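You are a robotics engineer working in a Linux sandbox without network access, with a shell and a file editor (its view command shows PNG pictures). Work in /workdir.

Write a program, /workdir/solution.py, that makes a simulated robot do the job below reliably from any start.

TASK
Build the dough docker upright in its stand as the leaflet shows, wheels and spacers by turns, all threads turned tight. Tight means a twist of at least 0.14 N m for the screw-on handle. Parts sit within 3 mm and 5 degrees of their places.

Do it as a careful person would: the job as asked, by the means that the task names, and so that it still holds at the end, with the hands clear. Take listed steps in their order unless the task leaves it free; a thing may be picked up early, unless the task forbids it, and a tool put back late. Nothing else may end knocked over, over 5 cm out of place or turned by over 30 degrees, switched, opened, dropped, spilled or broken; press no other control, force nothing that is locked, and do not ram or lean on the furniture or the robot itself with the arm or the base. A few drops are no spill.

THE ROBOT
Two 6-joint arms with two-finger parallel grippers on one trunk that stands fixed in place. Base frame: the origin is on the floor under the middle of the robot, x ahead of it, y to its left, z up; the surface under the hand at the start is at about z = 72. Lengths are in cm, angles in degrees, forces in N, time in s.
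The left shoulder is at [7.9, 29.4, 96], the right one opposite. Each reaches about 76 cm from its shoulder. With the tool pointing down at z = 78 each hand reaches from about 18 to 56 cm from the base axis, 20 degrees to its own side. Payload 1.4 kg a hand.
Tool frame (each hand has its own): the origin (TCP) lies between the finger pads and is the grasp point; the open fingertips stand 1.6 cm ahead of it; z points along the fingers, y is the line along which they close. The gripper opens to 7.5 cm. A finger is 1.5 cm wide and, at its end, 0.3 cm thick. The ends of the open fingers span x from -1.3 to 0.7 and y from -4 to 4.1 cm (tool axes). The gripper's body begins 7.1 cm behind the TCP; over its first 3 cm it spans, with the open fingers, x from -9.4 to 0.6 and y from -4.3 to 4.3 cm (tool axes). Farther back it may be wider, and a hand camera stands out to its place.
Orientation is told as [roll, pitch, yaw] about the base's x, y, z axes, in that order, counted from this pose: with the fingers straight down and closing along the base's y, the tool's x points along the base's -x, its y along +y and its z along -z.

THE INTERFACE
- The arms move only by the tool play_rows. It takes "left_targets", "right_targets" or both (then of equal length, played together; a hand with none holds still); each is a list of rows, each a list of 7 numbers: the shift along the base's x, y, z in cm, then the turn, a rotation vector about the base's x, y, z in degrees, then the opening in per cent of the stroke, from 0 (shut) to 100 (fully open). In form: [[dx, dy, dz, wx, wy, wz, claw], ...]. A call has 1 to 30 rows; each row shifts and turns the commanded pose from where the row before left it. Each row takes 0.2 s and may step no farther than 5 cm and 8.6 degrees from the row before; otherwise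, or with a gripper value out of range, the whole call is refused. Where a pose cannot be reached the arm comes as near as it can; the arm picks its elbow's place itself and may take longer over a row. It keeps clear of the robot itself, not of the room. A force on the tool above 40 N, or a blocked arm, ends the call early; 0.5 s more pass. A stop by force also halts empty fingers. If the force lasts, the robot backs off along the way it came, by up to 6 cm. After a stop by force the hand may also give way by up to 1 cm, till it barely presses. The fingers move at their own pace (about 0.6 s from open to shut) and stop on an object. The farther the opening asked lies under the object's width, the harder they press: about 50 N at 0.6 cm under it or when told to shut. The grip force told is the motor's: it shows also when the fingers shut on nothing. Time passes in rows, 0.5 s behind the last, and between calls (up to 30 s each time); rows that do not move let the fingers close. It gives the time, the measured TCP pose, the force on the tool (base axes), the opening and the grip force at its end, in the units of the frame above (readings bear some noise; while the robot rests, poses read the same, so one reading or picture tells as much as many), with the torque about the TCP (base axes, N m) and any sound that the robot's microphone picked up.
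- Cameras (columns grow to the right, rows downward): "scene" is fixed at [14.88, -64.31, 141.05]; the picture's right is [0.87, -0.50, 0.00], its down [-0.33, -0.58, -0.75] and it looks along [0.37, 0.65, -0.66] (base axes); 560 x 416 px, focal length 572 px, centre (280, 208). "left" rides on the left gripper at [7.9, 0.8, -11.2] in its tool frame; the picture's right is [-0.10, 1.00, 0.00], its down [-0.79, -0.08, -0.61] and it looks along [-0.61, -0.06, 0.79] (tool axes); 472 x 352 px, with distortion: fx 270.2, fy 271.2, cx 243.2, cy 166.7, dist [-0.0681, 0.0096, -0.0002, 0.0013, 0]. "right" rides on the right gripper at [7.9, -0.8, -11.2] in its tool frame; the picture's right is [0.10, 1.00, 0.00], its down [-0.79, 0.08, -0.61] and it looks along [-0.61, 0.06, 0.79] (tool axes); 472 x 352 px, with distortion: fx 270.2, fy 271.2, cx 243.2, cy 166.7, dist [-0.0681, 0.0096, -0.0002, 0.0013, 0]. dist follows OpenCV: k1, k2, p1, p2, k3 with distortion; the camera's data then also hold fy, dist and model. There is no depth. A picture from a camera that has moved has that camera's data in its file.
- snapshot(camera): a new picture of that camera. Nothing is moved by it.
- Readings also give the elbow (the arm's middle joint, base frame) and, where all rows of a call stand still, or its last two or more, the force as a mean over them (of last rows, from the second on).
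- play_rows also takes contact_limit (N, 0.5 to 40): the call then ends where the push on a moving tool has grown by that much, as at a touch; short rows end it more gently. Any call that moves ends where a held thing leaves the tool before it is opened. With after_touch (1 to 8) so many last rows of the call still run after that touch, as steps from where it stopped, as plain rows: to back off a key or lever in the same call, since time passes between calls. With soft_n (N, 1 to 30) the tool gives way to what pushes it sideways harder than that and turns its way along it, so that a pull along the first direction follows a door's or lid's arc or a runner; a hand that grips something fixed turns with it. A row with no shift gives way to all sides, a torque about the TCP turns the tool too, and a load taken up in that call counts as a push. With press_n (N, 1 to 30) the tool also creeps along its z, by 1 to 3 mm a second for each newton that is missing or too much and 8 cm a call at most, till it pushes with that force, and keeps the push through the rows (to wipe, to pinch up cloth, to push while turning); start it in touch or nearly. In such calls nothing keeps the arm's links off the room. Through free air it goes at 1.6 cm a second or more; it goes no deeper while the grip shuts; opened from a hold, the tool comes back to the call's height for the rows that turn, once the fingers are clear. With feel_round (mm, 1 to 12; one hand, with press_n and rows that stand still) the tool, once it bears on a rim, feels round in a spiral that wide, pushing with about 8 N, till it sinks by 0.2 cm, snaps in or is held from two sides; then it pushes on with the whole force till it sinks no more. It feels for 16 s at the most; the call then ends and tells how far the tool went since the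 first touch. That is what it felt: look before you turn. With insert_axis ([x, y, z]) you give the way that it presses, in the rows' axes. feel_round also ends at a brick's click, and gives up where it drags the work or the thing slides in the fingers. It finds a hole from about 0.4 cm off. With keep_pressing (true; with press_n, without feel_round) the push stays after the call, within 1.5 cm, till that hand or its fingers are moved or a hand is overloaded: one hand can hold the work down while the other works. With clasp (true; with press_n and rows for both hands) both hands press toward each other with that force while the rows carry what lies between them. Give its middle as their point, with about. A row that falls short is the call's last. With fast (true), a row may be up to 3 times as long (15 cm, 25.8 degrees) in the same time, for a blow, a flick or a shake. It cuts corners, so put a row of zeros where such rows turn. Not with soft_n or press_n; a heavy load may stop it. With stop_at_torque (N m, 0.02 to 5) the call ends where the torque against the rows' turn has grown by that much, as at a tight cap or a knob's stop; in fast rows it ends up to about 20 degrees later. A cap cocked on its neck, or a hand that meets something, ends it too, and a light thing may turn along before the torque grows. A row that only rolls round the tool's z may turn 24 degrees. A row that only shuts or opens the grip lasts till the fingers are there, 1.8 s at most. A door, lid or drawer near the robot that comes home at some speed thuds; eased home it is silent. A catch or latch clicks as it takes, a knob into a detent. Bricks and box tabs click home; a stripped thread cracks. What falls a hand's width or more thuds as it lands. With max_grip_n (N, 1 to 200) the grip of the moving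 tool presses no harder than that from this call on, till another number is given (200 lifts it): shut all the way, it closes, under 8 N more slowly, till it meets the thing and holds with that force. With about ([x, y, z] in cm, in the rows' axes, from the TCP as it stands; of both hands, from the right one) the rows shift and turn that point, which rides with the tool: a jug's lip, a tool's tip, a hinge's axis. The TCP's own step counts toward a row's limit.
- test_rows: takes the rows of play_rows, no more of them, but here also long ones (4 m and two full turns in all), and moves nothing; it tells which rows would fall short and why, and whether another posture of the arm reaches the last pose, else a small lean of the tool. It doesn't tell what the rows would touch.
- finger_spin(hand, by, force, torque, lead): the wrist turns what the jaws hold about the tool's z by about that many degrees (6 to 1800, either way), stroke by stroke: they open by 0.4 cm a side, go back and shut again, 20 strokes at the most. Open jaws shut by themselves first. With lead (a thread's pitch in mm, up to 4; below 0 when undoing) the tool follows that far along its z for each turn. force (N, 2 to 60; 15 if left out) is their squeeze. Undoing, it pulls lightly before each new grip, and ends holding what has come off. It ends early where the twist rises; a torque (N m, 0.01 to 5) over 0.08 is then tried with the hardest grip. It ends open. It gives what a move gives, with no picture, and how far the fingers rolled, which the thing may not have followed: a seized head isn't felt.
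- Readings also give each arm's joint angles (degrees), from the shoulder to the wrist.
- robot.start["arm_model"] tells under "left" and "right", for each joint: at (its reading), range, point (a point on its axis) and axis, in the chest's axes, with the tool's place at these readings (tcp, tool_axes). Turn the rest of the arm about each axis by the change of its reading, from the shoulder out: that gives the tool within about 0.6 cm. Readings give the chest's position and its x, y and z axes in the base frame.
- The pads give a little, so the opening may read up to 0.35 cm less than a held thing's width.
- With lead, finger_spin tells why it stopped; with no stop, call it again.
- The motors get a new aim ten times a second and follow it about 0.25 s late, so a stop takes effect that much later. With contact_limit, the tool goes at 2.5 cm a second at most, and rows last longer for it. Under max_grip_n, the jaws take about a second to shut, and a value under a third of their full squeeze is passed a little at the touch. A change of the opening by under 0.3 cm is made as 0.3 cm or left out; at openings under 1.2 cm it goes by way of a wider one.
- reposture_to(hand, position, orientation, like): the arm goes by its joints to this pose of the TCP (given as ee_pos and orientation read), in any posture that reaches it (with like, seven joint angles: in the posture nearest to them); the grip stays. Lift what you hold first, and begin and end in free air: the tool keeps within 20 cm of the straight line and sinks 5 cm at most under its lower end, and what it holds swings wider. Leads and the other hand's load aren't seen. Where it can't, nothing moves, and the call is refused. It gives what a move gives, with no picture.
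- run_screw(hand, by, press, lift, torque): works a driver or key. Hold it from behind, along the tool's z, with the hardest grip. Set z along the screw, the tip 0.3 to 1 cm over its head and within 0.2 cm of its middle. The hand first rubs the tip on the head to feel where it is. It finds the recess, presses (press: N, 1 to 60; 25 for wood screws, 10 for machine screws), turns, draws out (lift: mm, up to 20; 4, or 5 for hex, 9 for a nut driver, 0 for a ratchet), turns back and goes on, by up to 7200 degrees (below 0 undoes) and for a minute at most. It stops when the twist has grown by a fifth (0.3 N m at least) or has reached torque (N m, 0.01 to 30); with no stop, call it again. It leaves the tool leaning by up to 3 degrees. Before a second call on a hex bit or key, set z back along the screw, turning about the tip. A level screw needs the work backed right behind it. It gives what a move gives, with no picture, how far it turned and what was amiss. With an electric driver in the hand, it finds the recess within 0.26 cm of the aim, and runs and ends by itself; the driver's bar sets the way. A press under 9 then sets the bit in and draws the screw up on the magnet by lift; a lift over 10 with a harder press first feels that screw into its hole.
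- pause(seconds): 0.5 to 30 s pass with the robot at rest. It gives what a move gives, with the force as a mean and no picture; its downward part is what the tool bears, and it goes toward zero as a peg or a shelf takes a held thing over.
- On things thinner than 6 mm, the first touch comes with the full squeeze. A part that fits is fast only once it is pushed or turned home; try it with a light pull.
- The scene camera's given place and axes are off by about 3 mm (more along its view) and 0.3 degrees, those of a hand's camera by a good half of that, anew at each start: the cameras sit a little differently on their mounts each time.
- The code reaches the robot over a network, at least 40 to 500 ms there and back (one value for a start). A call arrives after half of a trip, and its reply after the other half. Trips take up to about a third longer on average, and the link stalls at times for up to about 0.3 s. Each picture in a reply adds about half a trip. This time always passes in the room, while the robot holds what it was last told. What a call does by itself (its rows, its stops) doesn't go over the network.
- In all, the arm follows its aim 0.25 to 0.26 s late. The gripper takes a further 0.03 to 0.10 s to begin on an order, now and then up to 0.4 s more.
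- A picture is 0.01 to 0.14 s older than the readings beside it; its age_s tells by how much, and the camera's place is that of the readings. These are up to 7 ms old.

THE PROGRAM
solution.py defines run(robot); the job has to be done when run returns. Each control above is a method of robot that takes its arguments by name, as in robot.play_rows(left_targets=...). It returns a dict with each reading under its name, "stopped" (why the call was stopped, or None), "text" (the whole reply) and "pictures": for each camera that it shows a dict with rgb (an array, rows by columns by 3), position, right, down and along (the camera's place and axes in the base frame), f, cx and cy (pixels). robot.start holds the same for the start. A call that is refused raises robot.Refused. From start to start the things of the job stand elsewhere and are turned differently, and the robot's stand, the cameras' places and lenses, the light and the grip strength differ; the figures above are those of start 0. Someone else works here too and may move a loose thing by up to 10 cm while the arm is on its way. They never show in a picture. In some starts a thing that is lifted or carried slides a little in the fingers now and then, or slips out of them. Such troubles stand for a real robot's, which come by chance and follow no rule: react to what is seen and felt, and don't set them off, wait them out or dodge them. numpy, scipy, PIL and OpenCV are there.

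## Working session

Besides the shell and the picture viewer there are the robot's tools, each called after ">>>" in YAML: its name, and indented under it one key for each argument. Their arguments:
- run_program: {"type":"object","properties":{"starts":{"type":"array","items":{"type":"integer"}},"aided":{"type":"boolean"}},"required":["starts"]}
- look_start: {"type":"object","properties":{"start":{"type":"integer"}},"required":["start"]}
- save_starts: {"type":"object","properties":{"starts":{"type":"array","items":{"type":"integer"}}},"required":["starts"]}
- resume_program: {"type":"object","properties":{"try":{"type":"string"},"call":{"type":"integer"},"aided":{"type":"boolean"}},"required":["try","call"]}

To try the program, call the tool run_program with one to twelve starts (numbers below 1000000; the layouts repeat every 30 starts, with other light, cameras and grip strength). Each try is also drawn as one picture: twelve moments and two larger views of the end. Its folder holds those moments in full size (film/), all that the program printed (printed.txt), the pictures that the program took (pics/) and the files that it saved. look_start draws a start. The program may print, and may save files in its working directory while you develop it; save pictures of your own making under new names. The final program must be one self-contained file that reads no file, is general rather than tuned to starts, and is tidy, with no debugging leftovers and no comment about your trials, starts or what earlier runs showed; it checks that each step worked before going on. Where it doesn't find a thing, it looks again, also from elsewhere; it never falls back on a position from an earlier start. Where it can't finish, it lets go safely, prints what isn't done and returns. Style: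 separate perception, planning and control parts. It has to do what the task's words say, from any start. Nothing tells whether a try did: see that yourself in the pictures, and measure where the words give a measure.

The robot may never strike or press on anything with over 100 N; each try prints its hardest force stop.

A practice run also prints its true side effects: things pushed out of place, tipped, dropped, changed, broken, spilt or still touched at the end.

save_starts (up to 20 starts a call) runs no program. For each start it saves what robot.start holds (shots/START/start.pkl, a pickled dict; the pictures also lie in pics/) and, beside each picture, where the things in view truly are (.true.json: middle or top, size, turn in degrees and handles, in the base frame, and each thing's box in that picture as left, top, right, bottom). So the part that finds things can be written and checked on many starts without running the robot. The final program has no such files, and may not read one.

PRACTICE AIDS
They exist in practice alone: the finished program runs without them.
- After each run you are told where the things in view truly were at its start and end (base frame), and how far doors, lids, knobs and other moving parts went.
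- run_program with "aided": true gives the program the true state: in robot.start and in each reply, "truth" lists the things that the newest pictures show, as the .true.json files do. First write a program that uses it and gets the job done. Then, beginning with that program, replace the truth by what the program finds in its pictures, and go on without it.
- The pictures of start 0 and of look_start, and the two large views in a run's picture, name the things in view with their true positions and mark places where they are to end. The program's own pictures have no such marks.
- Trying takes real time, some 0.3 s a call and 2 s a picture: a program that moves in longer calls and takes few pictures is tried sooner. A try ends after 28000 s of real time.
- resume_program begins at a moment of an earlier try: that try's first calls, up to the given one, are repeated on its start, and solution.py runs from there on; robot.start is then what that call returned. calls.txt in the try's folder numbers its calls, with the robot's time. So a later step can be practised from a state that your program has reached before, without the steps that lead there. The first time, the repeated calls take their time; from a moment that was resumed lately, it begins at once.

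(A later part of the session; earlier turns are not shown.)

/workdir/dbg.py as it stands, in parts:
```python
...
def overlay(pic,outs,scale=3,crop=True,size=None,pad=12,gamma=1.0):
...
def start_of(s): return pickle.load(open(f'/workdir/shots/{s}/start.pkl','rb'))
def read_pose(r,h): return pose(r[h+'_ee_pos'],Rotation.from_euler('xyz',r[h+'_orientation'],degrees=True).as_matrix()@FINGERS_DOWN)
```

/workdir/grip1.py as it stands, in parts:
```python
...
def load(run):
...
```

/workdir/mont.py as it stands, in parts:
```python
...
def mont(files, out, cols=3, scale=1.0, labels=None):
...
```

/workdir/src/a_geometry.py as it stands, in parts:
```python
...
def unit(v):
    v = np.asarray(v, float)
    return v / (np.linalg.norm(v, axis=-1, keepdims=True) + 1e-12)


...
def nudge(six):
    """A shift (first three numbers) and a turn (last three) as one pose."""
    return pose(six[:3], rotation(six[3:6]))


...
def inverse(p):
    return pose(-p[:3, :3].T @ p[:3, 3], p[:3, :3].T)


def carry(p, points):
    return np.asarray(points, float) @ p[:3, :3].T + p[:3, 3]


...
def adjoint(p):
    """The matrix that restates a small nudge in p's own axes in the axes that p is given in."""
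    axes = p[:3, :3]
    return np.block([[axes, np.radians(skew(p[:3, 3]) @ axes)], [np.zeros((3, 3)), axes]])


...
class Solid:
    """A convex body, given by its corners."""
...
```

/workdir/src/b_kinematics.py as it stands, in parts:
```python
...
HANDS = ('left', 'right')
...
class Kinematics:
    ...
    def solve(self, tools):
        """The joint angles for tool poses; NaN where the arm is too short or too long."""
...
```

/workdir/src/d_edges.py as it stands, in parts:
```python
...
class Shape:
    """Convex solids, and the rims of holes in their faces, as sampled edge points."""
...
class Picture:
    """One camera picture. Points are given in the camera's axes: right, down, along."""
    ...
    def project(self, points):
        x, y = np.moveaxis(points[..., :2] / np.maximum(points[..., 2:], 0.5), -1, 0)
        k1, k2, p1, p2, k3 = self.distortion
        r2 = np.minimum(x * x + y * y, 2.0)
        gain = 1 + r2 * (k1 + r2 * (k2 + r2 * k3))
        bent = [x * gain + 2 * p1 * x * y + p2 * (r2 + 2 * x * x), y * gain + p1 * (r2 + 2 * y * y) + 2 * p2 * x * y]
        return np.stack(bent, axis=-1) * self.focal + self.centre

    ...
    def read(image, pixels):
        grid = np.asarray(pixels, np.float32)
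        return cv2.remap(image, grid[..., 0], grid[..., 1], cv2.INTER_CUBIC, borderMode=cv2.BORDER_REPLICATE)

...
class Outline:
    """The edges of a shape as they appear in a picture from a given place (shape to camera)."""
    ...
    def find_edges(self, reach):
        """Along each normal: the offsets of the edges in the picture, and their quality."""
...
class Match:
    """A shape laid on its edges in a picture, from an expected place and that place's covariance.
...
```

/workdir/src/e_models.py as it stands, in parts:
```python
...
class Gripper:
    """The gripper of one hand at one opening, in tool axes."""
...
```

```bash
cd /workdir && cat devkit.py pcommon.py p3.py p5.py dbg.py mont.py mk.sh build.py
```

```text
import os
LOG=[]
def _note(self,picture,name,match,seen):
    if not hasattr(picture,'number'):
        _note.n+=1; picture.number=_note.n; picture.marks=[]
    print('   see %3d %-6s %-9s %s sup %.2f len %4d share %.2f surp %5.1f'%(picture.number,picture.camera[:-7],name,'ok' if seen else 'NO',match.support,match.outline.length,match.outline.share,match.surprise),match.nudge)
    picture.marks.append((match.outline.pixels,seen))
    im=cv2.resize(picture.rgb[:,:,::-1].astype(np.uint8),None,fx=2,fy=2,interpolation=cv2.INTER_CUBIC)
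    for px,ok in picture.marks:
        for u in px: cv2.circle(im,tuple(np.round(((u+.5)*2-.5)*16).astype(int)),8,(0,255,0) if ok else (0,0,255),-1,cv2.LINE_AA,4)
    cv2.imwrite('o%03d.jpg'%picture.number,im,[cv2.IMWRITE_JPEG_QUALITY,90])
_note.n=0
Eyes.note=_note
_follow=Rig.follow
def follow(self,hand,postures,**k):
    r=_follow(self,hand,postures,**k)
    if len(postures):
        h,goal,run,side,ok=self.debug
        LOG.append((h,goal,self.belief.joints[h].copy(),self.kinematics[h].solve(self.aim[h]),run,side,ok,self.sag[h].copy(),self.bands[h].copy()))
        e=self.belief.place(h)[:3,3]-self.kinematics[h].forward(goal+self.belief.joint_error(h))[:3,3]
        print('  go',h,'t',self.reading['time_s'],'p',self.belief.place(h)[:3,3],'miss',e,'dq',self.belief.joints[h]-goal,'F',self.force(h),'w',self.openings[h],(self.reading['stopped'] or '')[:80])
    return r
Rig.follow=follow
def true_things(reply):
    T={}
    t=reply['truth']
    for t in t if isinstance(t,list) else t['things']: T.setdefault(t['name'],[]).append(t)
    return T
def extra(rig):
    return [l for l in rig.reading['text'].split('\n') if not l.startswith(('left_','right_','chest','time_s','left joints','right joints','truth'))]

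_snap=Eyes.snap
PICS=[]
def snap(self,camera):
    p=_snap(self,camera); _note.n+=1; p.number=_note.n; p.marks=[]; p.truth=None
    B=self.belief
    PICS.append(dict(n=p.number,camera=camera,data=self.rig.last_picture,openings=dict(self.rig.openings),joints={h:B.joints[h].copy() for h in HANDS},places={n:B.place(n) for n in [*B.models,*HANDS,camera+' camera']}))
    return p
Eyes.snap=snap
def _picture(self,camera):
    r=self.robot.snapshot(camera=camera); self.last_picture=r['pictures'][camera]; self.last_truth=r.get('truth')
    picture=Picture(self.last_picture)
    if camera in HANDS: self.note_pose(camera,picture.pose@inverse(self.mounts[camera]))
    return picture
Rig.picture=_picture
def tell(rig,*names):
    t=rig.last_truth
    if t:
        for x in (t if isinstance(t,list) else t['things']):
            if any(n in x['name'] for n in names) and 'board' not in x['name']: print('      TRUE',x['name'],x['centre'],'yaw',x.get('yaw'),'tilt',x.get('tilt'))
def dump():
    pickle.dump(LOG,open('lag.pkl','wb')); pickle.dump(PICS,open('pics.pkl','wb'))
def seed(robot,B):
    T=true_things(robot.start)
    t=T['docker stand'][0]; B.put('stand',pose([*t['centre'][:2],72],rotation([0,0,t['yaw']])),[.5,.5,.02,.05,.05,2],model=STAND)
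    t=T['docker spindle'][0]; B.put('spindle',pose([*t['centre'][:2],73],rotation([0,0,t['yaw']])),[.5,.5,.05,.3,.3,2],model=SPINDLE)
    for n,k in(('spiked wheel board','wheel board'),('docker parts board','parts board')):
        t=T[n][0]; B.put(k,pose([*t['centre'][:2],72],rotation([0,0,t['yaw']+90])),[.5,.5,.02,.05,.05,2],model=BOARD)
    for n,k,m in(('spiked wheel','wheel',WHEEL),('red spacer','spacer',SPACER)):
        for i,t in enumerate(T[n]): B.put(f'{k} {i}',pose(t['centre'],rotation([0,0,t['yaw']])),[.5,.5,.05,.5,.5,3],model=m)
    t=T['screw-on handle'][0]; print(t)
    B.put('handle',pose(t['centre'],rotation([0,0,t['yaw']])@rotation([0,90,0]))@shift(z=-3.7),[.05,.5,.5,3,.5,.5],model=HANDLE)
def visit(rig,P,hand,views):
    for n,q in enumerate(views):
        path=P.path(hand,q)
        if path is not None: return rig.follow(hand,path)
        if n>3: break
    print('NO PATH')
def line(rig,P,hand,goal,**k): return rig.follow(hand,P.line(hand,goal),**k)
def settle(rig,P,hand,goal,tol=.15):
    for i in range(4):
        line(rig,P,hand,goal)
        if np.linalg.norm(rig.belief.place(hand)[:3,3]-goal[:3,3])<tol: break
def seed(robot,B):
    T=true_things(robot.start)
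    t=T['docker stand'][0]; B.put('stand',pose([*t['centre'][:2],72],rotation([0,0,t['yaw']])),[.5,.5,.02,.05,.05,2],model=STAND)
    t=T['docker spindle'][0]; B.put('spindle',pose([*t['centre'][:2],73],rotation([0,0,t['yaw']])),[.5,.5,.05,.3,.3,2],model=SPINDLE)
    for n,k in(('spiked wheel board','wheel board'),('docker parts board','parts board')):
        t=T[n][0]; B.put(k,pose([*t['centre'][:2],72],rotation([0,0,t['yaw']+90])),[.5,.5,.02,.05,.05,2],model=BOARD)
    for n,k,m in(('spiked wheel','wheel',WHEEL),('red spacer','spacer',SPACER)):
        for i,t in enumerate(T[n]): B.put(f'{k} {i}',pose(t['centre'],rotation([0,0,t['yaw']])),[.5,.5,.05,.5,.5,3],model=m)
    t=T['screw-on handle'][0]; print(t)
    B.put('handle',pose(t['centre'],rotation([0,0,t['yaw']])@rotation([0,90,0]))@shift(z=-3.7),[.05,.5,.5,3,.5,.5],model=HANDLE)
def visit(rig,P,hand,views):
    for n,q in enumerate(views):
        path=P.path(hand,q)
        if path is not None: return rig.follow(hand,path)
        if n>3: break
    print('NO PATH')
def line(rig,P,hand,goal,**k): return rig.follow(hand,P.line(hand,goal),**k)
def settle(rig,P,hand,goal,tol=.15):
    for i in range(4):
        line(rig,P,hand,goal)
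        if np.linalg.norm(rig.belief.place(hand)[:3,3]-goal[:3,3])<tol: break
def ring_grasp(model,yaw,tilt):
    axes=tool_axes(yaw,tilt); d=np.stack([np.cos(np.radians(yaw)),np.sin(np.radians(yaw)),0*yaw],-1)
    return poses(-d*(.4 if model is WHEEL else .15)+[0,0,.2-model.height/2]-axes@Gripper.CORNER,axes)
def run(robot):
    rig=Rig(robot); B=rig.belief; eyes=Eyes(rig); P=Planner(B,rig.openings); seed(robot,B)
    at=lambda n:B.place(n)[:3,3]
    try:
        visit(rig,P,'right',P.viewpoints('right',at('parts board'),42,65))
        visit(rig,P,'left',P.viewpoints('left',at('stand'),32,55)); eyes.look('left','stand')
        visit(rig,P,'left',P.viewpoints('left',at('wheel board'),42,65)); eyes.look('left','wheel board',*[f'wheel {i}' for i in range(5)])
        visit(rig,P,'right',P.viewpoints('right',at('stand'),32,55)); eyes.look('right','stand')
        visit(rig,P,'right',P.viewpoints('right',at('parts board'),42,65)); eyes.look('right','parts board','spindle',*[f'spacer {i}' for i in range(4)])
        h='right'; K=rig.kinematics[h]
        yaw,tilt=grid(np.arange(-180,180,10),[20,25,30,35])
        G=poses(np.c_[0*yaw,0*yaw,0*yaw+TIP-3.5],tool_axes(yaw,tilt)); S=B.place('spindle'); best=(-99,)
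        for k in range(4):
            D=B.place('stand')@shift(z=SOCKET_FLOOR)@turn(z=90*k)
            sl=np.min([K.slack(K.solve(x)) for x in(S@G,shift(z=7)@S@G,S@G@shift(z=-5),D@G,shift(z=7)@D@G)],0)
            sc=np.minimum(sl,25)-tilt*.3-abs(K.solve(D@G)[:,5])*.1-abs(K.solve(S@G)[:,5])*.1; i=np.nanargmax(sc)
            if sc[i]>best[0]: best=(sc[i],G[i],k,yaw[i],tilt[i],sl[i])
        _,G,k=best[:3]
        visit(rig,P,h,[K.solve(S@G@shift(z=-6))]); eyes.look(h,'spindle')
        settle(rig,P,h,B.place('spindle')@G); eyes.look(h,'spindle')
        rig.set_fingers(h,0)
        slip=lambda n,s:B.loosen(n,adjoint(inverse(B.values[n]))@np.diag(np.square(s))@adjoint(inverse(B.values[n])).T)
        B.attach('spindle',h); slip('spindle',[.2,.3,.1,2,2,2])
        line(rig,P,h,shift(z=5)@B.place(h)); eyes.look(h,'spindle')
        goal=lambda z:B.place('stand')@shift(z=z)@turn(z=90*k)@inverse(B.values['spindle'])
        visit(rig,P,h,[K.solve(goal(SOCKET_TOP+3))])
        hd=heading(B.place(h)[:3,2])
        visit(rig,P,'left',P.viewpoints('left',at('stand')+[0,0,7],21,25,toward=hd-90))
        eyes.look('left','stand','spindle'); eyes.look(h,'spindle')
        rel=lambda:print('rel',nudge_of(turn(z=-90*k)@B.relative('spindle','stand')[0]),B.doubt('spindle','stand'))
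        line(rig,P,h,goal(SOCKET_TOP+.5))
        for i in range(2):
            out=unit((at('stand')-K.points[0])*[1,1,0])
            rig.trim(h,B.values['spindle'][:3,3],carry(B.place('stand'),[0,0,SOCKET_TOP+.35])+.13*out,.06); eyes.look('left','stand','spindle'); rel()
        rig.lower(h,B.values['spindle'][:3,3],1.0); slip('spindle',[.03,.03,.03,.2,.5,.3]); eyes.look('left','stand','spindle'); rel()
        line(rig,P,h,goal(SOCKET_FLOOR-.3),free=False); slip('spindle',[.03,.03,.03,.2,.5,.3]); eyes.look('left','stand','spindle'); rel(); tell(rig,'spindle','stand')
        rig.set_fingers(h,4); print(extra(rig)); B.put('spindle',shift(z=SOCKET_FLOOR)@turn(z=90*k),[.05,.05,.05,.7,.7,1],'stand')
        line(rig,P,h,B.place(h)@shift(z=-6)); eyes.look('left','stand','spindle'); eyes.look(h,'spindle'); rel(); tell(rig,'spindle','stand')
        rig.set_fingers(h,7.5)
        z=SEAT
        for name,h in(('wheel 0','left'),('spacer 1','right'),('wheel 1','left')):
            print('=====',name)
            M=B.models[name]; K=rig.kinematics[h]; o=other(h)
            tip=lambda d=0:carry(B.place('spindle'),[0,0,TIP+d])
            visit(rig,P,o,P.viewpoints(o,tip(),26,15))
            W=B.place(name); W=pose(W[:3,3],swing(UP,W[:3,2])); hd=heading(at(name)-K.points[0])
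            G=ring_grasp(M,np.array(hd),np.array(31.)); rig.claw[h]=100 if M is WHEEL else 55
            visit(rig,P,h,[K.solve(shift(z=5)@W@G)]); eyes.look(h,name)
            W=pose(at(name)); line(rig,P,h,shift(z=1)@W@G); eyes.look(h,name); W=pose(at(name)); 
            rig.trim(h,Gripper.CORNER,carry(W@G,Gripper.CORNER),.15,.1); eyes.look(h,name)
            print('corner',carry(inverse(pose(at(name)))@B.place(h),Gripper.CORNER))
            rig.set_fingers(h,0); print(rig.openings,extra(rig))
            B.attach(name,h); B.loosen(name,[.25,.25,.1,3,3,6])
            line(rig,P,h,shift(z=5)@B.place(h)); eyes.look(h,name); tell(rig,name[:-2])
            V=B.values[name]; up=V[:3,2]; print('in hand',V[:3,3],up,np.degrees(np.arctan2(-up[0],-up[2])))
            hd=heading(at('stand')-K.points[0])+(10 if h=='right' else -10)
            def goal(d):
                V=B.values[name]; A=tool_axes(hd,31.); A=swing(A@V[:3,2],B.place('spindle')[:3,2])@A
                return pose(tip(d+M.height/2)-A@V[:3,3],A)
            visit(rig,P,h,[K.solve(goal(2.5))])
            visit(rig,P,o,P.viewpoints(o,tip(),19,10,toward=hd+(-105 if h=='right' else 105)))
            rel=lambda:print('rel',carry(B.relative(name,'spindle')[0],[0,0,-M.height/2])-[0,0,TIP],B.relative(name,'spindle')[0][:2,2]*57.3,B.doubt(name,'spindle'))
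            eyes.look(o,'spindle',name); eyes.look(h,name,'spindle'); rel()
            line(rig,P,h,goal(.5))
            for i in range(2):
                rig.trim(h,carry(B.values[name],[0,0,-M.height/2]),tip(.35),.06); eyes.look(o,'spindle',name); eyes.look(h,name,'spindle'); rel()
            rig.lower(h,B.values[name][:3,3],1.2); eyes.look(o,'spindle',name); eyes.look(h,name,'spindle'); rel(); tell(rig,name[:-2],'spindle')
            for d in(-2.5,-6):
                line(rig,P,h,goal(d),free=False,pace=.6); B.loosen(name,[.03,.03,.03,1,1,1]); B.loosen('spindle',[0,0,0,.3,.3,.3]); eyes.look(o,'spindle',name); rel(); tell(rig,name[:-2],'spindle')
            rig.set_fingers(h,M.width+1.5); print(extra(rig))
            B.put(name,shift(z=z+M.height/2),[.03,.03,.3,.5,.5,10],'spindle'); z+=M.height
            line(rig,P,h,B.place(h)@shift(z=-7)); eyes.look(h,'spindle',name); tell(rig,name[:-2],'spindle'); rig.claw[h]=100
    finally: dump()
def run(robot):
    Rig.follow=_follow
    rig=Rig(robot); B=rig.belief; eyes=Eyes(rig); P=Planner(B,rig.openings); T=[]
    for h,s in(('right',-1),('left',1)):
        K=rig.kinematics[h]; t=B.place(h); q=B.joints[h]
        up=q.copy(); up[1]-=max(0,101-t[2,3])*1.8
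        rig.follow(h,np.vstack([between(q,up,4),between(up,K.solve(pose([26,s*29,100.5],tool_axes(0,-2))),4)]))
    for h,s in(('right',-1),('left',1)):
        K=rig.kinematics[h]
        eyes.snap(h); T.append(rig.last_truth)
        for p,yaw,tilt in(([26,s*14,100.5],-s*30,0),([28,s*34,100.5],s*12,6)):
            rig.follow(h,between(B.joints[h],K.solve(pose(p,tool_axes(yaw,tilt))),4)); print(extra(rig)); eyes.snap(h); T.append(rig.last_truth)
    eyes.snap('scene'); T.append(rig.last_truth)
    pickle.dump((PICS,T,robot.start),open('survey.pkl','wb'))
import build; exec(compile(build.source(),'lib','exec'))
import pickle, json, time
from mont import mont
np.set_printoptions(precision=2,suppress=True,linewidth=200)
def overlay(pic,outs,scale=3,crop=True,size=None,pad=12,gamma=1.0):
    im=cv2.resize((255*(pic.rgb[:,:,::-1]/255)**gamma).astype(np.uint8),None,fx=scale,fy=scale,interpolation=cv2.INTER_CUBIC)
    P=[o.pixels for o in outs if len(o.pixels)]
    for px in P:
        for u in px: cv2.circle(im,tuple(np.round(((u+.5)*scale-.5)*16).astype(int)),12,(0,255,0),-1,cv2.LINE_AA,4)
    if crop and P:
        a=np.vstack(P); c=(a.min(0)+a.max(0))/2; s=(a.max(0)-a.min(0)).max()/2+pad
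        im=cv2.getRectSubPix(im,(int(2*s*scale),)*2,tuple(float(v) for v in c*scale))
    if size: im=cv2.resize(im,(size,int(size*im.shape[0]/im.shape[1])),interpolation=cv2.INTER_AREA)
    return im
def truth_of(s):
    T={}
    for c in ['scene','left','right']:
        for t in json.load(open(f'/workdir/shots/{s%30}/pics/000_{c}.true.json'))['things']:
            T[(t['name'],tuple(t['centre']))]=t
    o={}
    for (n,c),t in T.items(): o.setdefault(n,[]).append(t)
    return o
def start_of(s): return pickle.load(open(f'/workdir/shots/{s}/start.pkl','rb'))
def read_pose(r,h): return pose(r[h+'_ee_pos'],Rotation.from_euler('xyz',r[h+'_orientation'],degrees=True).as_matrix()@FINGERS_DOWN)
import sys, cv2, numpy as np
def mont(files, out, cols=3, scale=1.0, labels=None):
    ims=[cv2.imread(f) if isinstance(f,str) else f for f in files]
    ims=[cv2.resize(i,None,fx=scale,fy=scale,interpolation=cv2.INTER_CUBIC) for i in ims]
    h=max(i.shape[0] for i in ims); w=max(i.shape[1] for i in ims)
    rows=(len(ims)+cols-1)//cols
    M=np.zeros((rows*h,cols*w,3),np.uint8)
    for k,i in enumerate(ims):
        r,c=divmod(k,cols); M[r*h:r*h+i.shape[0],c*w:c*w+i.shape[1]]=i
        if labels: cv2.putText(M,str(labels[k]),(c*w+4,r*h+16),cv2.FONT_HERSHEY_SIMPLEX,0.5,(0,255,255),1)
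    cv2.imwrite(out,M)
if __name__=='__main__':
    mont(sys.argv[4:],sys.argv[1],int(sys.argv[2]),float(sys.argv[3]),[f.split('/')[-1] for f in sys.argv[4:]])
#!/bin/sh
# usage: mk.sh probe.py  -> solution.py = sources + devkit + probe
cd /workdir; (cat src/*.py; echo; echo "import pickle,sys,time; np.set_printoptions(precision=2,suppress=True,linewidth=220)"; cat devkit.py; cat $1) > solution.py; python3 -c "import ast;ast.parse(open('solution.py').read())"
import glob
def source(): return ''.join(open(f).read() for f in sorted(glob.glob('/workdir/src/*.py')))
if __name__=='__main__':
    open('/workdir/solution.py','w').write(source()); open('/workdir/lib.py','w').write(source())
```

```bash
cd /workdir && mkdir -p v && cat > sv.py <<'E'
exec(open('dbg.py').read())
import sys
def survey(s):
    import glob
    return pickle.load(open(sorted(glob.glob(f'runs/*_start{s}/survey.pkl'))[-1],'rb'))
if __name__=='__main__':
    for s in map(int,sys.argv[1:]):
        PICS,T,start=survey(s)
        ims=[np.asarray(p['data']['rgb'])[:,:,::-1].astype(np.uint8) for p in PICS]
        ims[-1]=cv2.resize(ims[-1],(472,352))
        ims+= [np.asarray(start['pictures'][c]['rgb'])[:,:,::-1].astype(np.uint8) for c in ('right','left')]
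        mont(ims,f'v/sv{s}.png',3,1.0)
E
python3 sv.py 0 3
```

```text
(no output)
```

View /workdir/v/sv0.png

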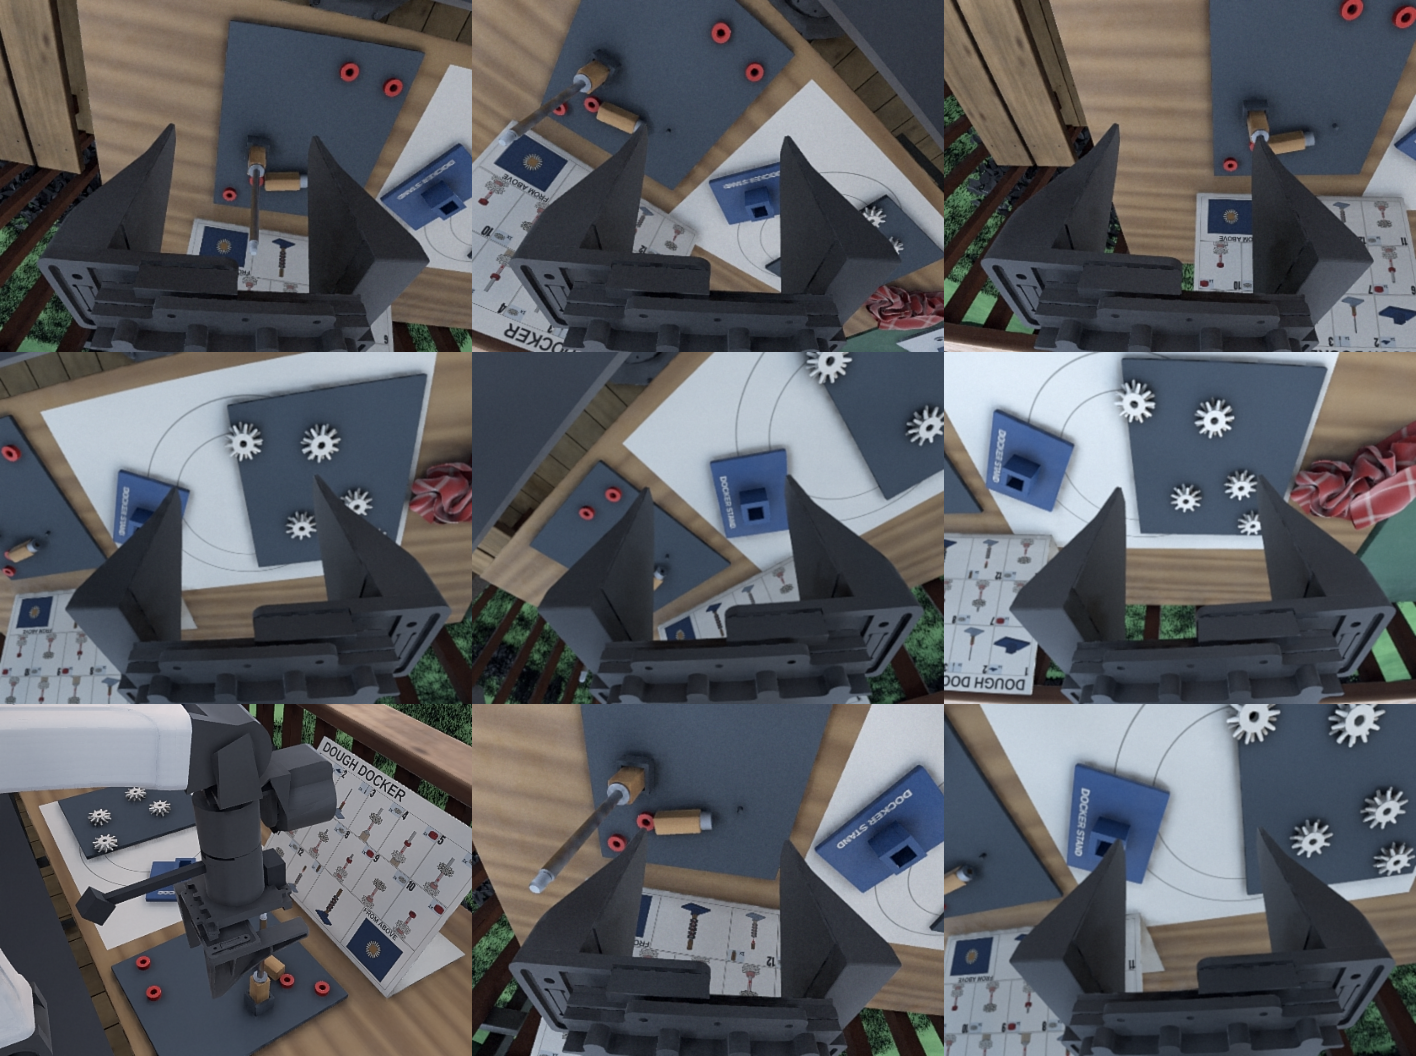

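```bash
cd /workdir && cat > fc.py <<'E'
exec(open('sv.py').read().split("if __name__")[0])
def finger_shape(opening):
    g=Gripper('left',opening)
    sh=Shape([Solid(s.corners,'plain',False) for s in g.fingers[:2]],spacing=.12)
    keep=(sh.points[:,2]>-2.9)
    for k in ('points','tangents','first','second','tints','crease','owner','length'): setattr(sh,k,getattr(sh,k)[keep])
    return sh
ims=[]
for s in range(6):
    PICS,T,start=survey(s)
    for h,idx in(('right',[0,1,2]),('left',[3,4,5])):
        mount=inverse(read_pose(start,h))@Picture(start['pictures'][h]).pose
        out=[]
        for i in idx:
            pic=Picture(PICS[i]['data']); sh=finger_shape(PICS[i]['openings'][h])
            A=adjoint(mount); cov=A@np.diag(np.square([.2,.2,.45,.25,.25,.25]))@A.T
            m=Match(pic,sh,inverse(mount),cov)
            six=-adjoint(inverse(mount))@m.nudge
            out.append('%s %.2f'%(six[:3],m.support))
            if i==idx[0] and s<2: ims.append(overlay(pic,[m.outline],4,size=700,gamma=.6)[150:520])
        print(s,h,PICS[i]['openings'][h],*out,np.sqrt(np.diag(m.covariance))[:3])
mont(ims,'v/a.png',2)
E
python3 fc.py
```

```text
0 right 7.5 [-0.16 -0.17  0.34] 0.67 [-0.14 -0.17  0.32] 0.68 [-0.18 -0.2   0.28] 0.68 [0.01 0.01 0.02]
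0 left 7.5 [-0.26 -0.23  0.2 ] 0.61 [-0.19 -0.18  0.11] 0.65 [-0.26 -0.23  0.17] 0.62 [0.01 0.01 0.02]
1 right 7.5 [-0.03 -0.13  0.18] 0.67 [-0.01 -0.18  0.25] 0.63 [-0.05 -0.1   0.18] 0.65 [0.01 0.01 0.02]
1 left 7.5 [ 0.06 -0.14  0.35] 0.65 [ 0.06 -0.1   0.36] 0.66 [ 0.04 -0.09  0.38] 0.66 [0.01 0.01 0.02]
2 right 7.5 [-0.06 -0.15  0.31] 0.66 [-0.03 -0.16  0.3 ] 0.64 [-0.04 -0.16  0.24] 0.63 [0.01 0.01 0.02]
2 left 7.5 [-0.13 -0.08  0.34] 0.65 [-0.08 -0.02  0.23] 0.64 [-0.11 -0.02  0.25] 0.64 [0.01 0.01 0.02]
3 right 7.5 [-0.05 -0.28  0.28] 0.69 [-0.05 -0.3   0.32] 0.63 [-0.06 -0.3   0.29] 0.69 [0.01 0.01 0.02]
3 left 7.5 [-0.1  -0.32  0.07] 0.65 [-0.05 -0.3   0.01] 0.64 [-0.06 -0.31 -0.02] 0.67 [0.01 0.01 0.02]
4 right 7.5 [-0.01 -0.41 -0.06] 0.64 [-0.   -0.41 -0.02] 0.62 [-0.01 -0.43  0.05] 0.64 [0.01 0.01 0.02]
4 left 7.5 [-0.07 -0.18 -0.05] 0.66 [-0.1  -0.19 -0.07] 0.66 [-0.05 -0.2  -0.09] 0.67 [0.01 0.01 0.02]
5 right 7.49 [-0.06 -0.18  0.34] 0.68 [-0.06 -0.21  0.33] 0.62 [-0.07 -0.14  0.32] 0.67 [0.01 0.01 0.02]
5 left 7.49 [-0.08 -0.14  0.71] 0.64 [-0.05 -0.13  0.61] 0.63 [-0.05 -0.15  0.64] 0.66 [0.01 0.01 0.02]
```

View /workdir/v/a.png

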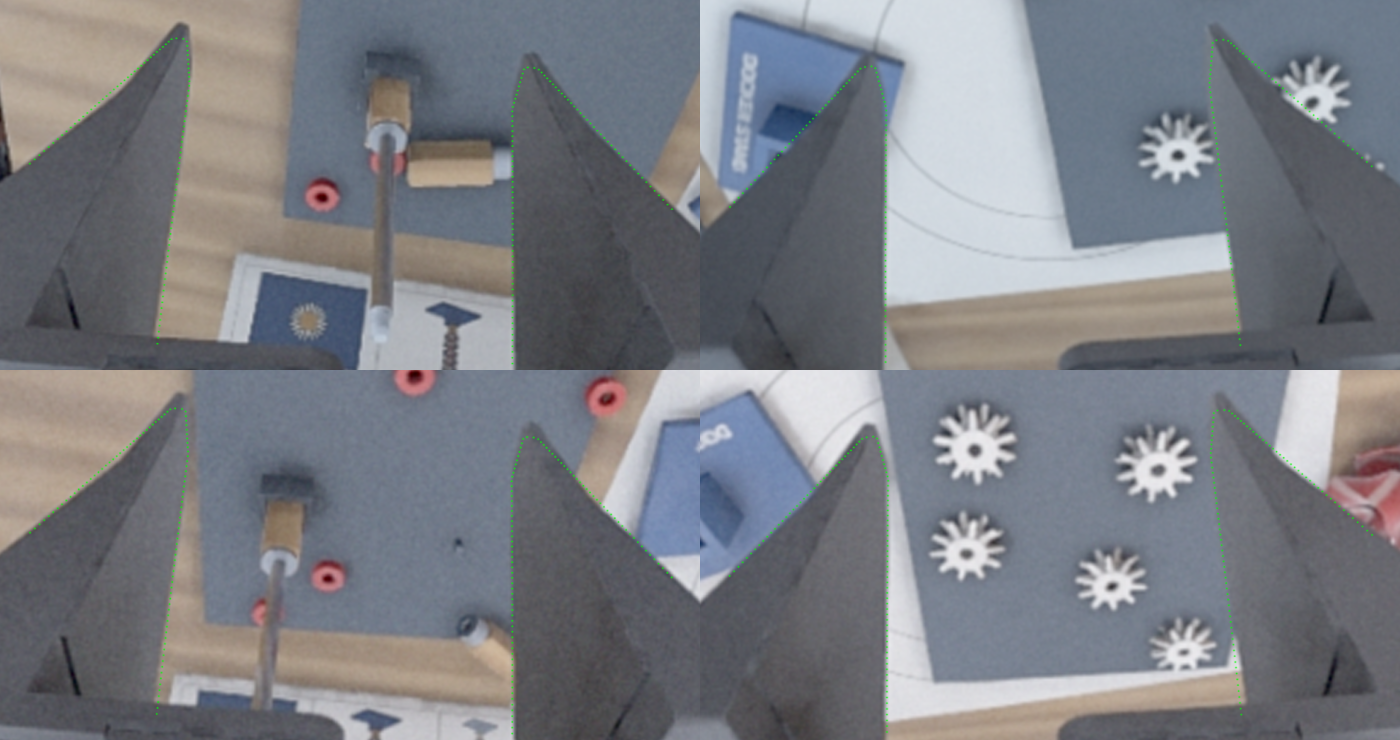

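```bash
cd /workdir && cat > fc2.py <<'E'
exec(open('sv.py').read().split("if __name__")[0])
def corners(p):
    x1,x0,y1,x02,y12,y0,x03,x0m,y1m=p
    return np.array([[x1,y12,-1],[x1,y1m,.4],[x1,y1,1.6],[x1,y0,1.6],[x0,y0,1.6],[x0m,y0,.4],[x02,y0,-1],[x03,y0,-3]])
def pts(p,opening):
    c=corners(p); P=[];Tn=[]
    for a,b in zip(c,c[1:]):
        n=3 if np.array_equal(a,c[2]) else 10
        for f in (np.arange(n)+.5)/n: P.append(a+(b-a)*f); Tn.append(unit(b-a))
    P=np.array(P)+[0,opening/2,0]; Tn=np.array(Tn)
    return np.vstack([P,P*[1,-1,1]]),np.vstack([Tn,Tn*[1,-1,1]])
D=[]
for s in range(30):
    start=start_of(s)
    for h in HANDS:
        mount=inverse(read_pose(start,h))@Picture(start['pictures'][h]).pose
        pics=[Picture(start['pictures'][h])]
        if s<12: pics+=[Picture(q['data']) for q in survey(s)[0] if q['camera']==h]
        g=Gripper('left',7.5); sh=Shape([Solid(x.corners,'plain',False) for x in g.fingers[:2]],spacing=.12)
        keep=(sh.points[:,2]>-2.9)
        for k in ('points','tangents','first','second','tints','crease','owner','length'): setattr(sh,k,getattr(sh,k)[keep])
        A=adjoint(mount); cov=A@np.diag(np.square([.2,.2,.45,.25,.25,.25]))@A.T
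        m=Match(pics[0],sh,inverse(mount),cov)
        D.append([mount,pics,adjoint(inverse(mount))@m.nudge,m.support])
p=np.array([.6,-.55,.3,-2.2,1.0,0,-4.1,-1.3,.62]); S=np.diag(1/np.square([.15,.15,.3,.2,.2,.2]))
for it,width in enumerate([2,2,1.5,1.5,1,1,1,.8,.8,.8]):
    N=np.eye(9)*1e-2; g=np.zeros(9); parts=[]; R=[]
    for mount,pics,six,_ in D:
        P,Tn=pts(p,7.5); H=np.zeros((15,15)); b=np.zeros(15)
        for pic in pics:
            f=lambda six,P:pic.project(carry(nudge(six)@inverse(mount),P))
            u=f(six,P); n=unit((f(six,P+.01*Tn)-u)[:,::-1]*[1,-1])
            o=Outline.__new__(Outline); o.picture,o.pixels,o.normals,o.tints=pic,u,n,np.zeros((len(u),3))
            t,q=o.find_edges(2.5*width+1); w=q*np.exp(-.5*(t/width)**2); w/=w.sum(1,keepdims=True)+.15
            J=np.array([((f(six+1e-3*e,P)-u)*n).sum(1) for e in np.eye(6)]+[((f(six,pts(p+1e-3*e,7.5)[0])-u)*n).sum(1) for e in np.eye(9)]).T/1e-3
            k=.5/width**2/len(pics); H+=k*(J.T*w.sum(1))@J; b+=k*J.T@(w*t).sum(1); R.append((w*t).sum(1))
        H[:6,:6]+=S; b[:6]-=S@six; Hi=np.linalg.inv(H[:6,:6])
        N+=H[6:,6:]-H[6:,:6]@Hi@H[:6,6:]; g+=b[6:]-H[6:,:6]@Hi@b[:6]; parts.append((Hi,b,H))
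    N[5,5]+=1e3; g[5]-=1e3*p[5]
    dp=np.linalg.solve(N,g); p=p+dp
    for d,(Hi,b,H) in zip(D,parts): d[2]=d[2]+Hi@(b[:6]-H[:6,6:]@dp)
    X=np.array([d[2] for d in D]); print(p,X.mean(0),X.std(0))
print(np.mean(R,0)); print(np.percentile(np.abs(X),[50,90,100],axis=0))
E
python3 fc2.py
```

```text
[ 0.22 -0.8   0.48 -2.73  1.08  0.07 -4.04 -1.83  0.76] [ 0.03  0.01 -0.03 -0.    0.02  0.  ] [0.12 0.11 0.21 0.05 0.06 0.05]
[ 0.35 -0.65  0.43 -2.68  0.95  0.04 -3.97 -1.75  0.65] [ 0.03  0.   -0.02 -0.    0.01 -0.  ] [0.12 0.1  0.21 0.04 0.06 0.03]
[ 0.49 -0.59  0.34 -2.63  0.81  0.03 -3.91 -1.7   0.55] [ 0.03  0.   -0.02 -0.    0.01 -0.  ] [0.12 0.1  0.21 0.05 0.06 0.03]
[ 0.54 -0.59  0.3  -2.62  0.77  0.03 -3.9  -1.69  0.51] [ 0.03  0.   -0.02 -0.    0.01 -0.01] [0.12 0.1  0.21 0.05 0.06 0.04]
[ 0.54 -0.58  0.29 -2.61  0.76  0.03 -3.88 -1.68  0.5 ] [ 0.03  0.   -0.02 -0.01  0.01 -0.01] [0.12 0.11 0.22 0.05 0.06 0.07]
[ 0.54 -0.58  0.29 -2.61  0.76  0.03 -3.88 -1.68  0.5 ] [ 0.03  0.   -0.02 -0.01  0.01 -0.01] [0.12 0.11 0.22 0.05 0.06 0.07]
[ 0.54 -0.58  0.29 -2.61  0.76  0.03 -3.88 -1.68  0.5 ] [ 0.03  0.   -0.02 -0.01  0.01 -0.01] [0.12 0.11 0.22 0.05 0.06 0.07]
[ 0.54 -0.57  0.29 -2.6   0.76  0.03 -3.87 -1.67  0.5 ] [ 0.03  0.   -0.02 -0.01  0.01 -0.01] [0.12 0.11 0.22 0.05 0.06 0.09]
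[ 0.54 -0.57  0.29 -2.6   0.76  0.03 -3.87 -1.67  0.5 ] [ 0.03  0.   -0.02 -0.01  0.01 -0.01] [0.12 0.11 0.22 0.05 0.06 0.09]
[ 0.54 -0.57  0.29 -2.6   0.76  0.03 -3.87 -1.67  0.5 ] [ 0.03  0.   -0.02 -0.01  0.01 -0.01] [0.12 0.11 0.22 0.05 0.06 0.09]
[-0.04 -0.01  0.01  0.01  0.   -0.   -0.    0.   -0.03 -0.03  0.   -0.   -0.    0.01  0.   -0.02 -0.04 -0.05 -0.04  0.07 -0.02  0.01  0.18  0.26  0.05 -0.07 -0.08 -0.09 -0.1  -0.09 -0.1  -0.06  0.02
 -0.01 -0.03 -0.03 -0.02 -0.01 -0.02  0.01  0.01  0.01  0.02 -0.02 -0.07 -0.07 -0.05 -0.03 -0.01  0.01  0.04  0.03  0.04  0.07  0.04  0.04  0.02  0.03  0.03  0.03  0.05  0.04  0.05  0.04  0.02  0.02
  0.    0.01 -0.01 -0.03 -0.02 -0.    0.01  0.02  0.03  0.03  0.03  0.03  0.03 -0.   -0.    0.01 -0.07  0.02 -0.   -0.16 -0.33 -0.18  0.02  0.09  0.14  0.14  0.14  0.13  0.11  0.01  0.02  0.03  0.01
  0.03  0.01 -0.01 -0.02 -0.04 -0.07 -0.06 -0.05  0.04  0.07  0.05  0.04  0.04  0.02  0.02  0.01  0.02 -0.01 -0.01 -0.01 -0.01 -0.02 -0.05 -0.05 -0.05 -0.04 -0.04]
[[0.08 0.08 0.15 0.04 0.05 0.08]
 [0.21 0.17 0.37 0.08 0.11 0.14]
 [0.32 0.24 0.55 0.11 0.14 0.2 ]]
```

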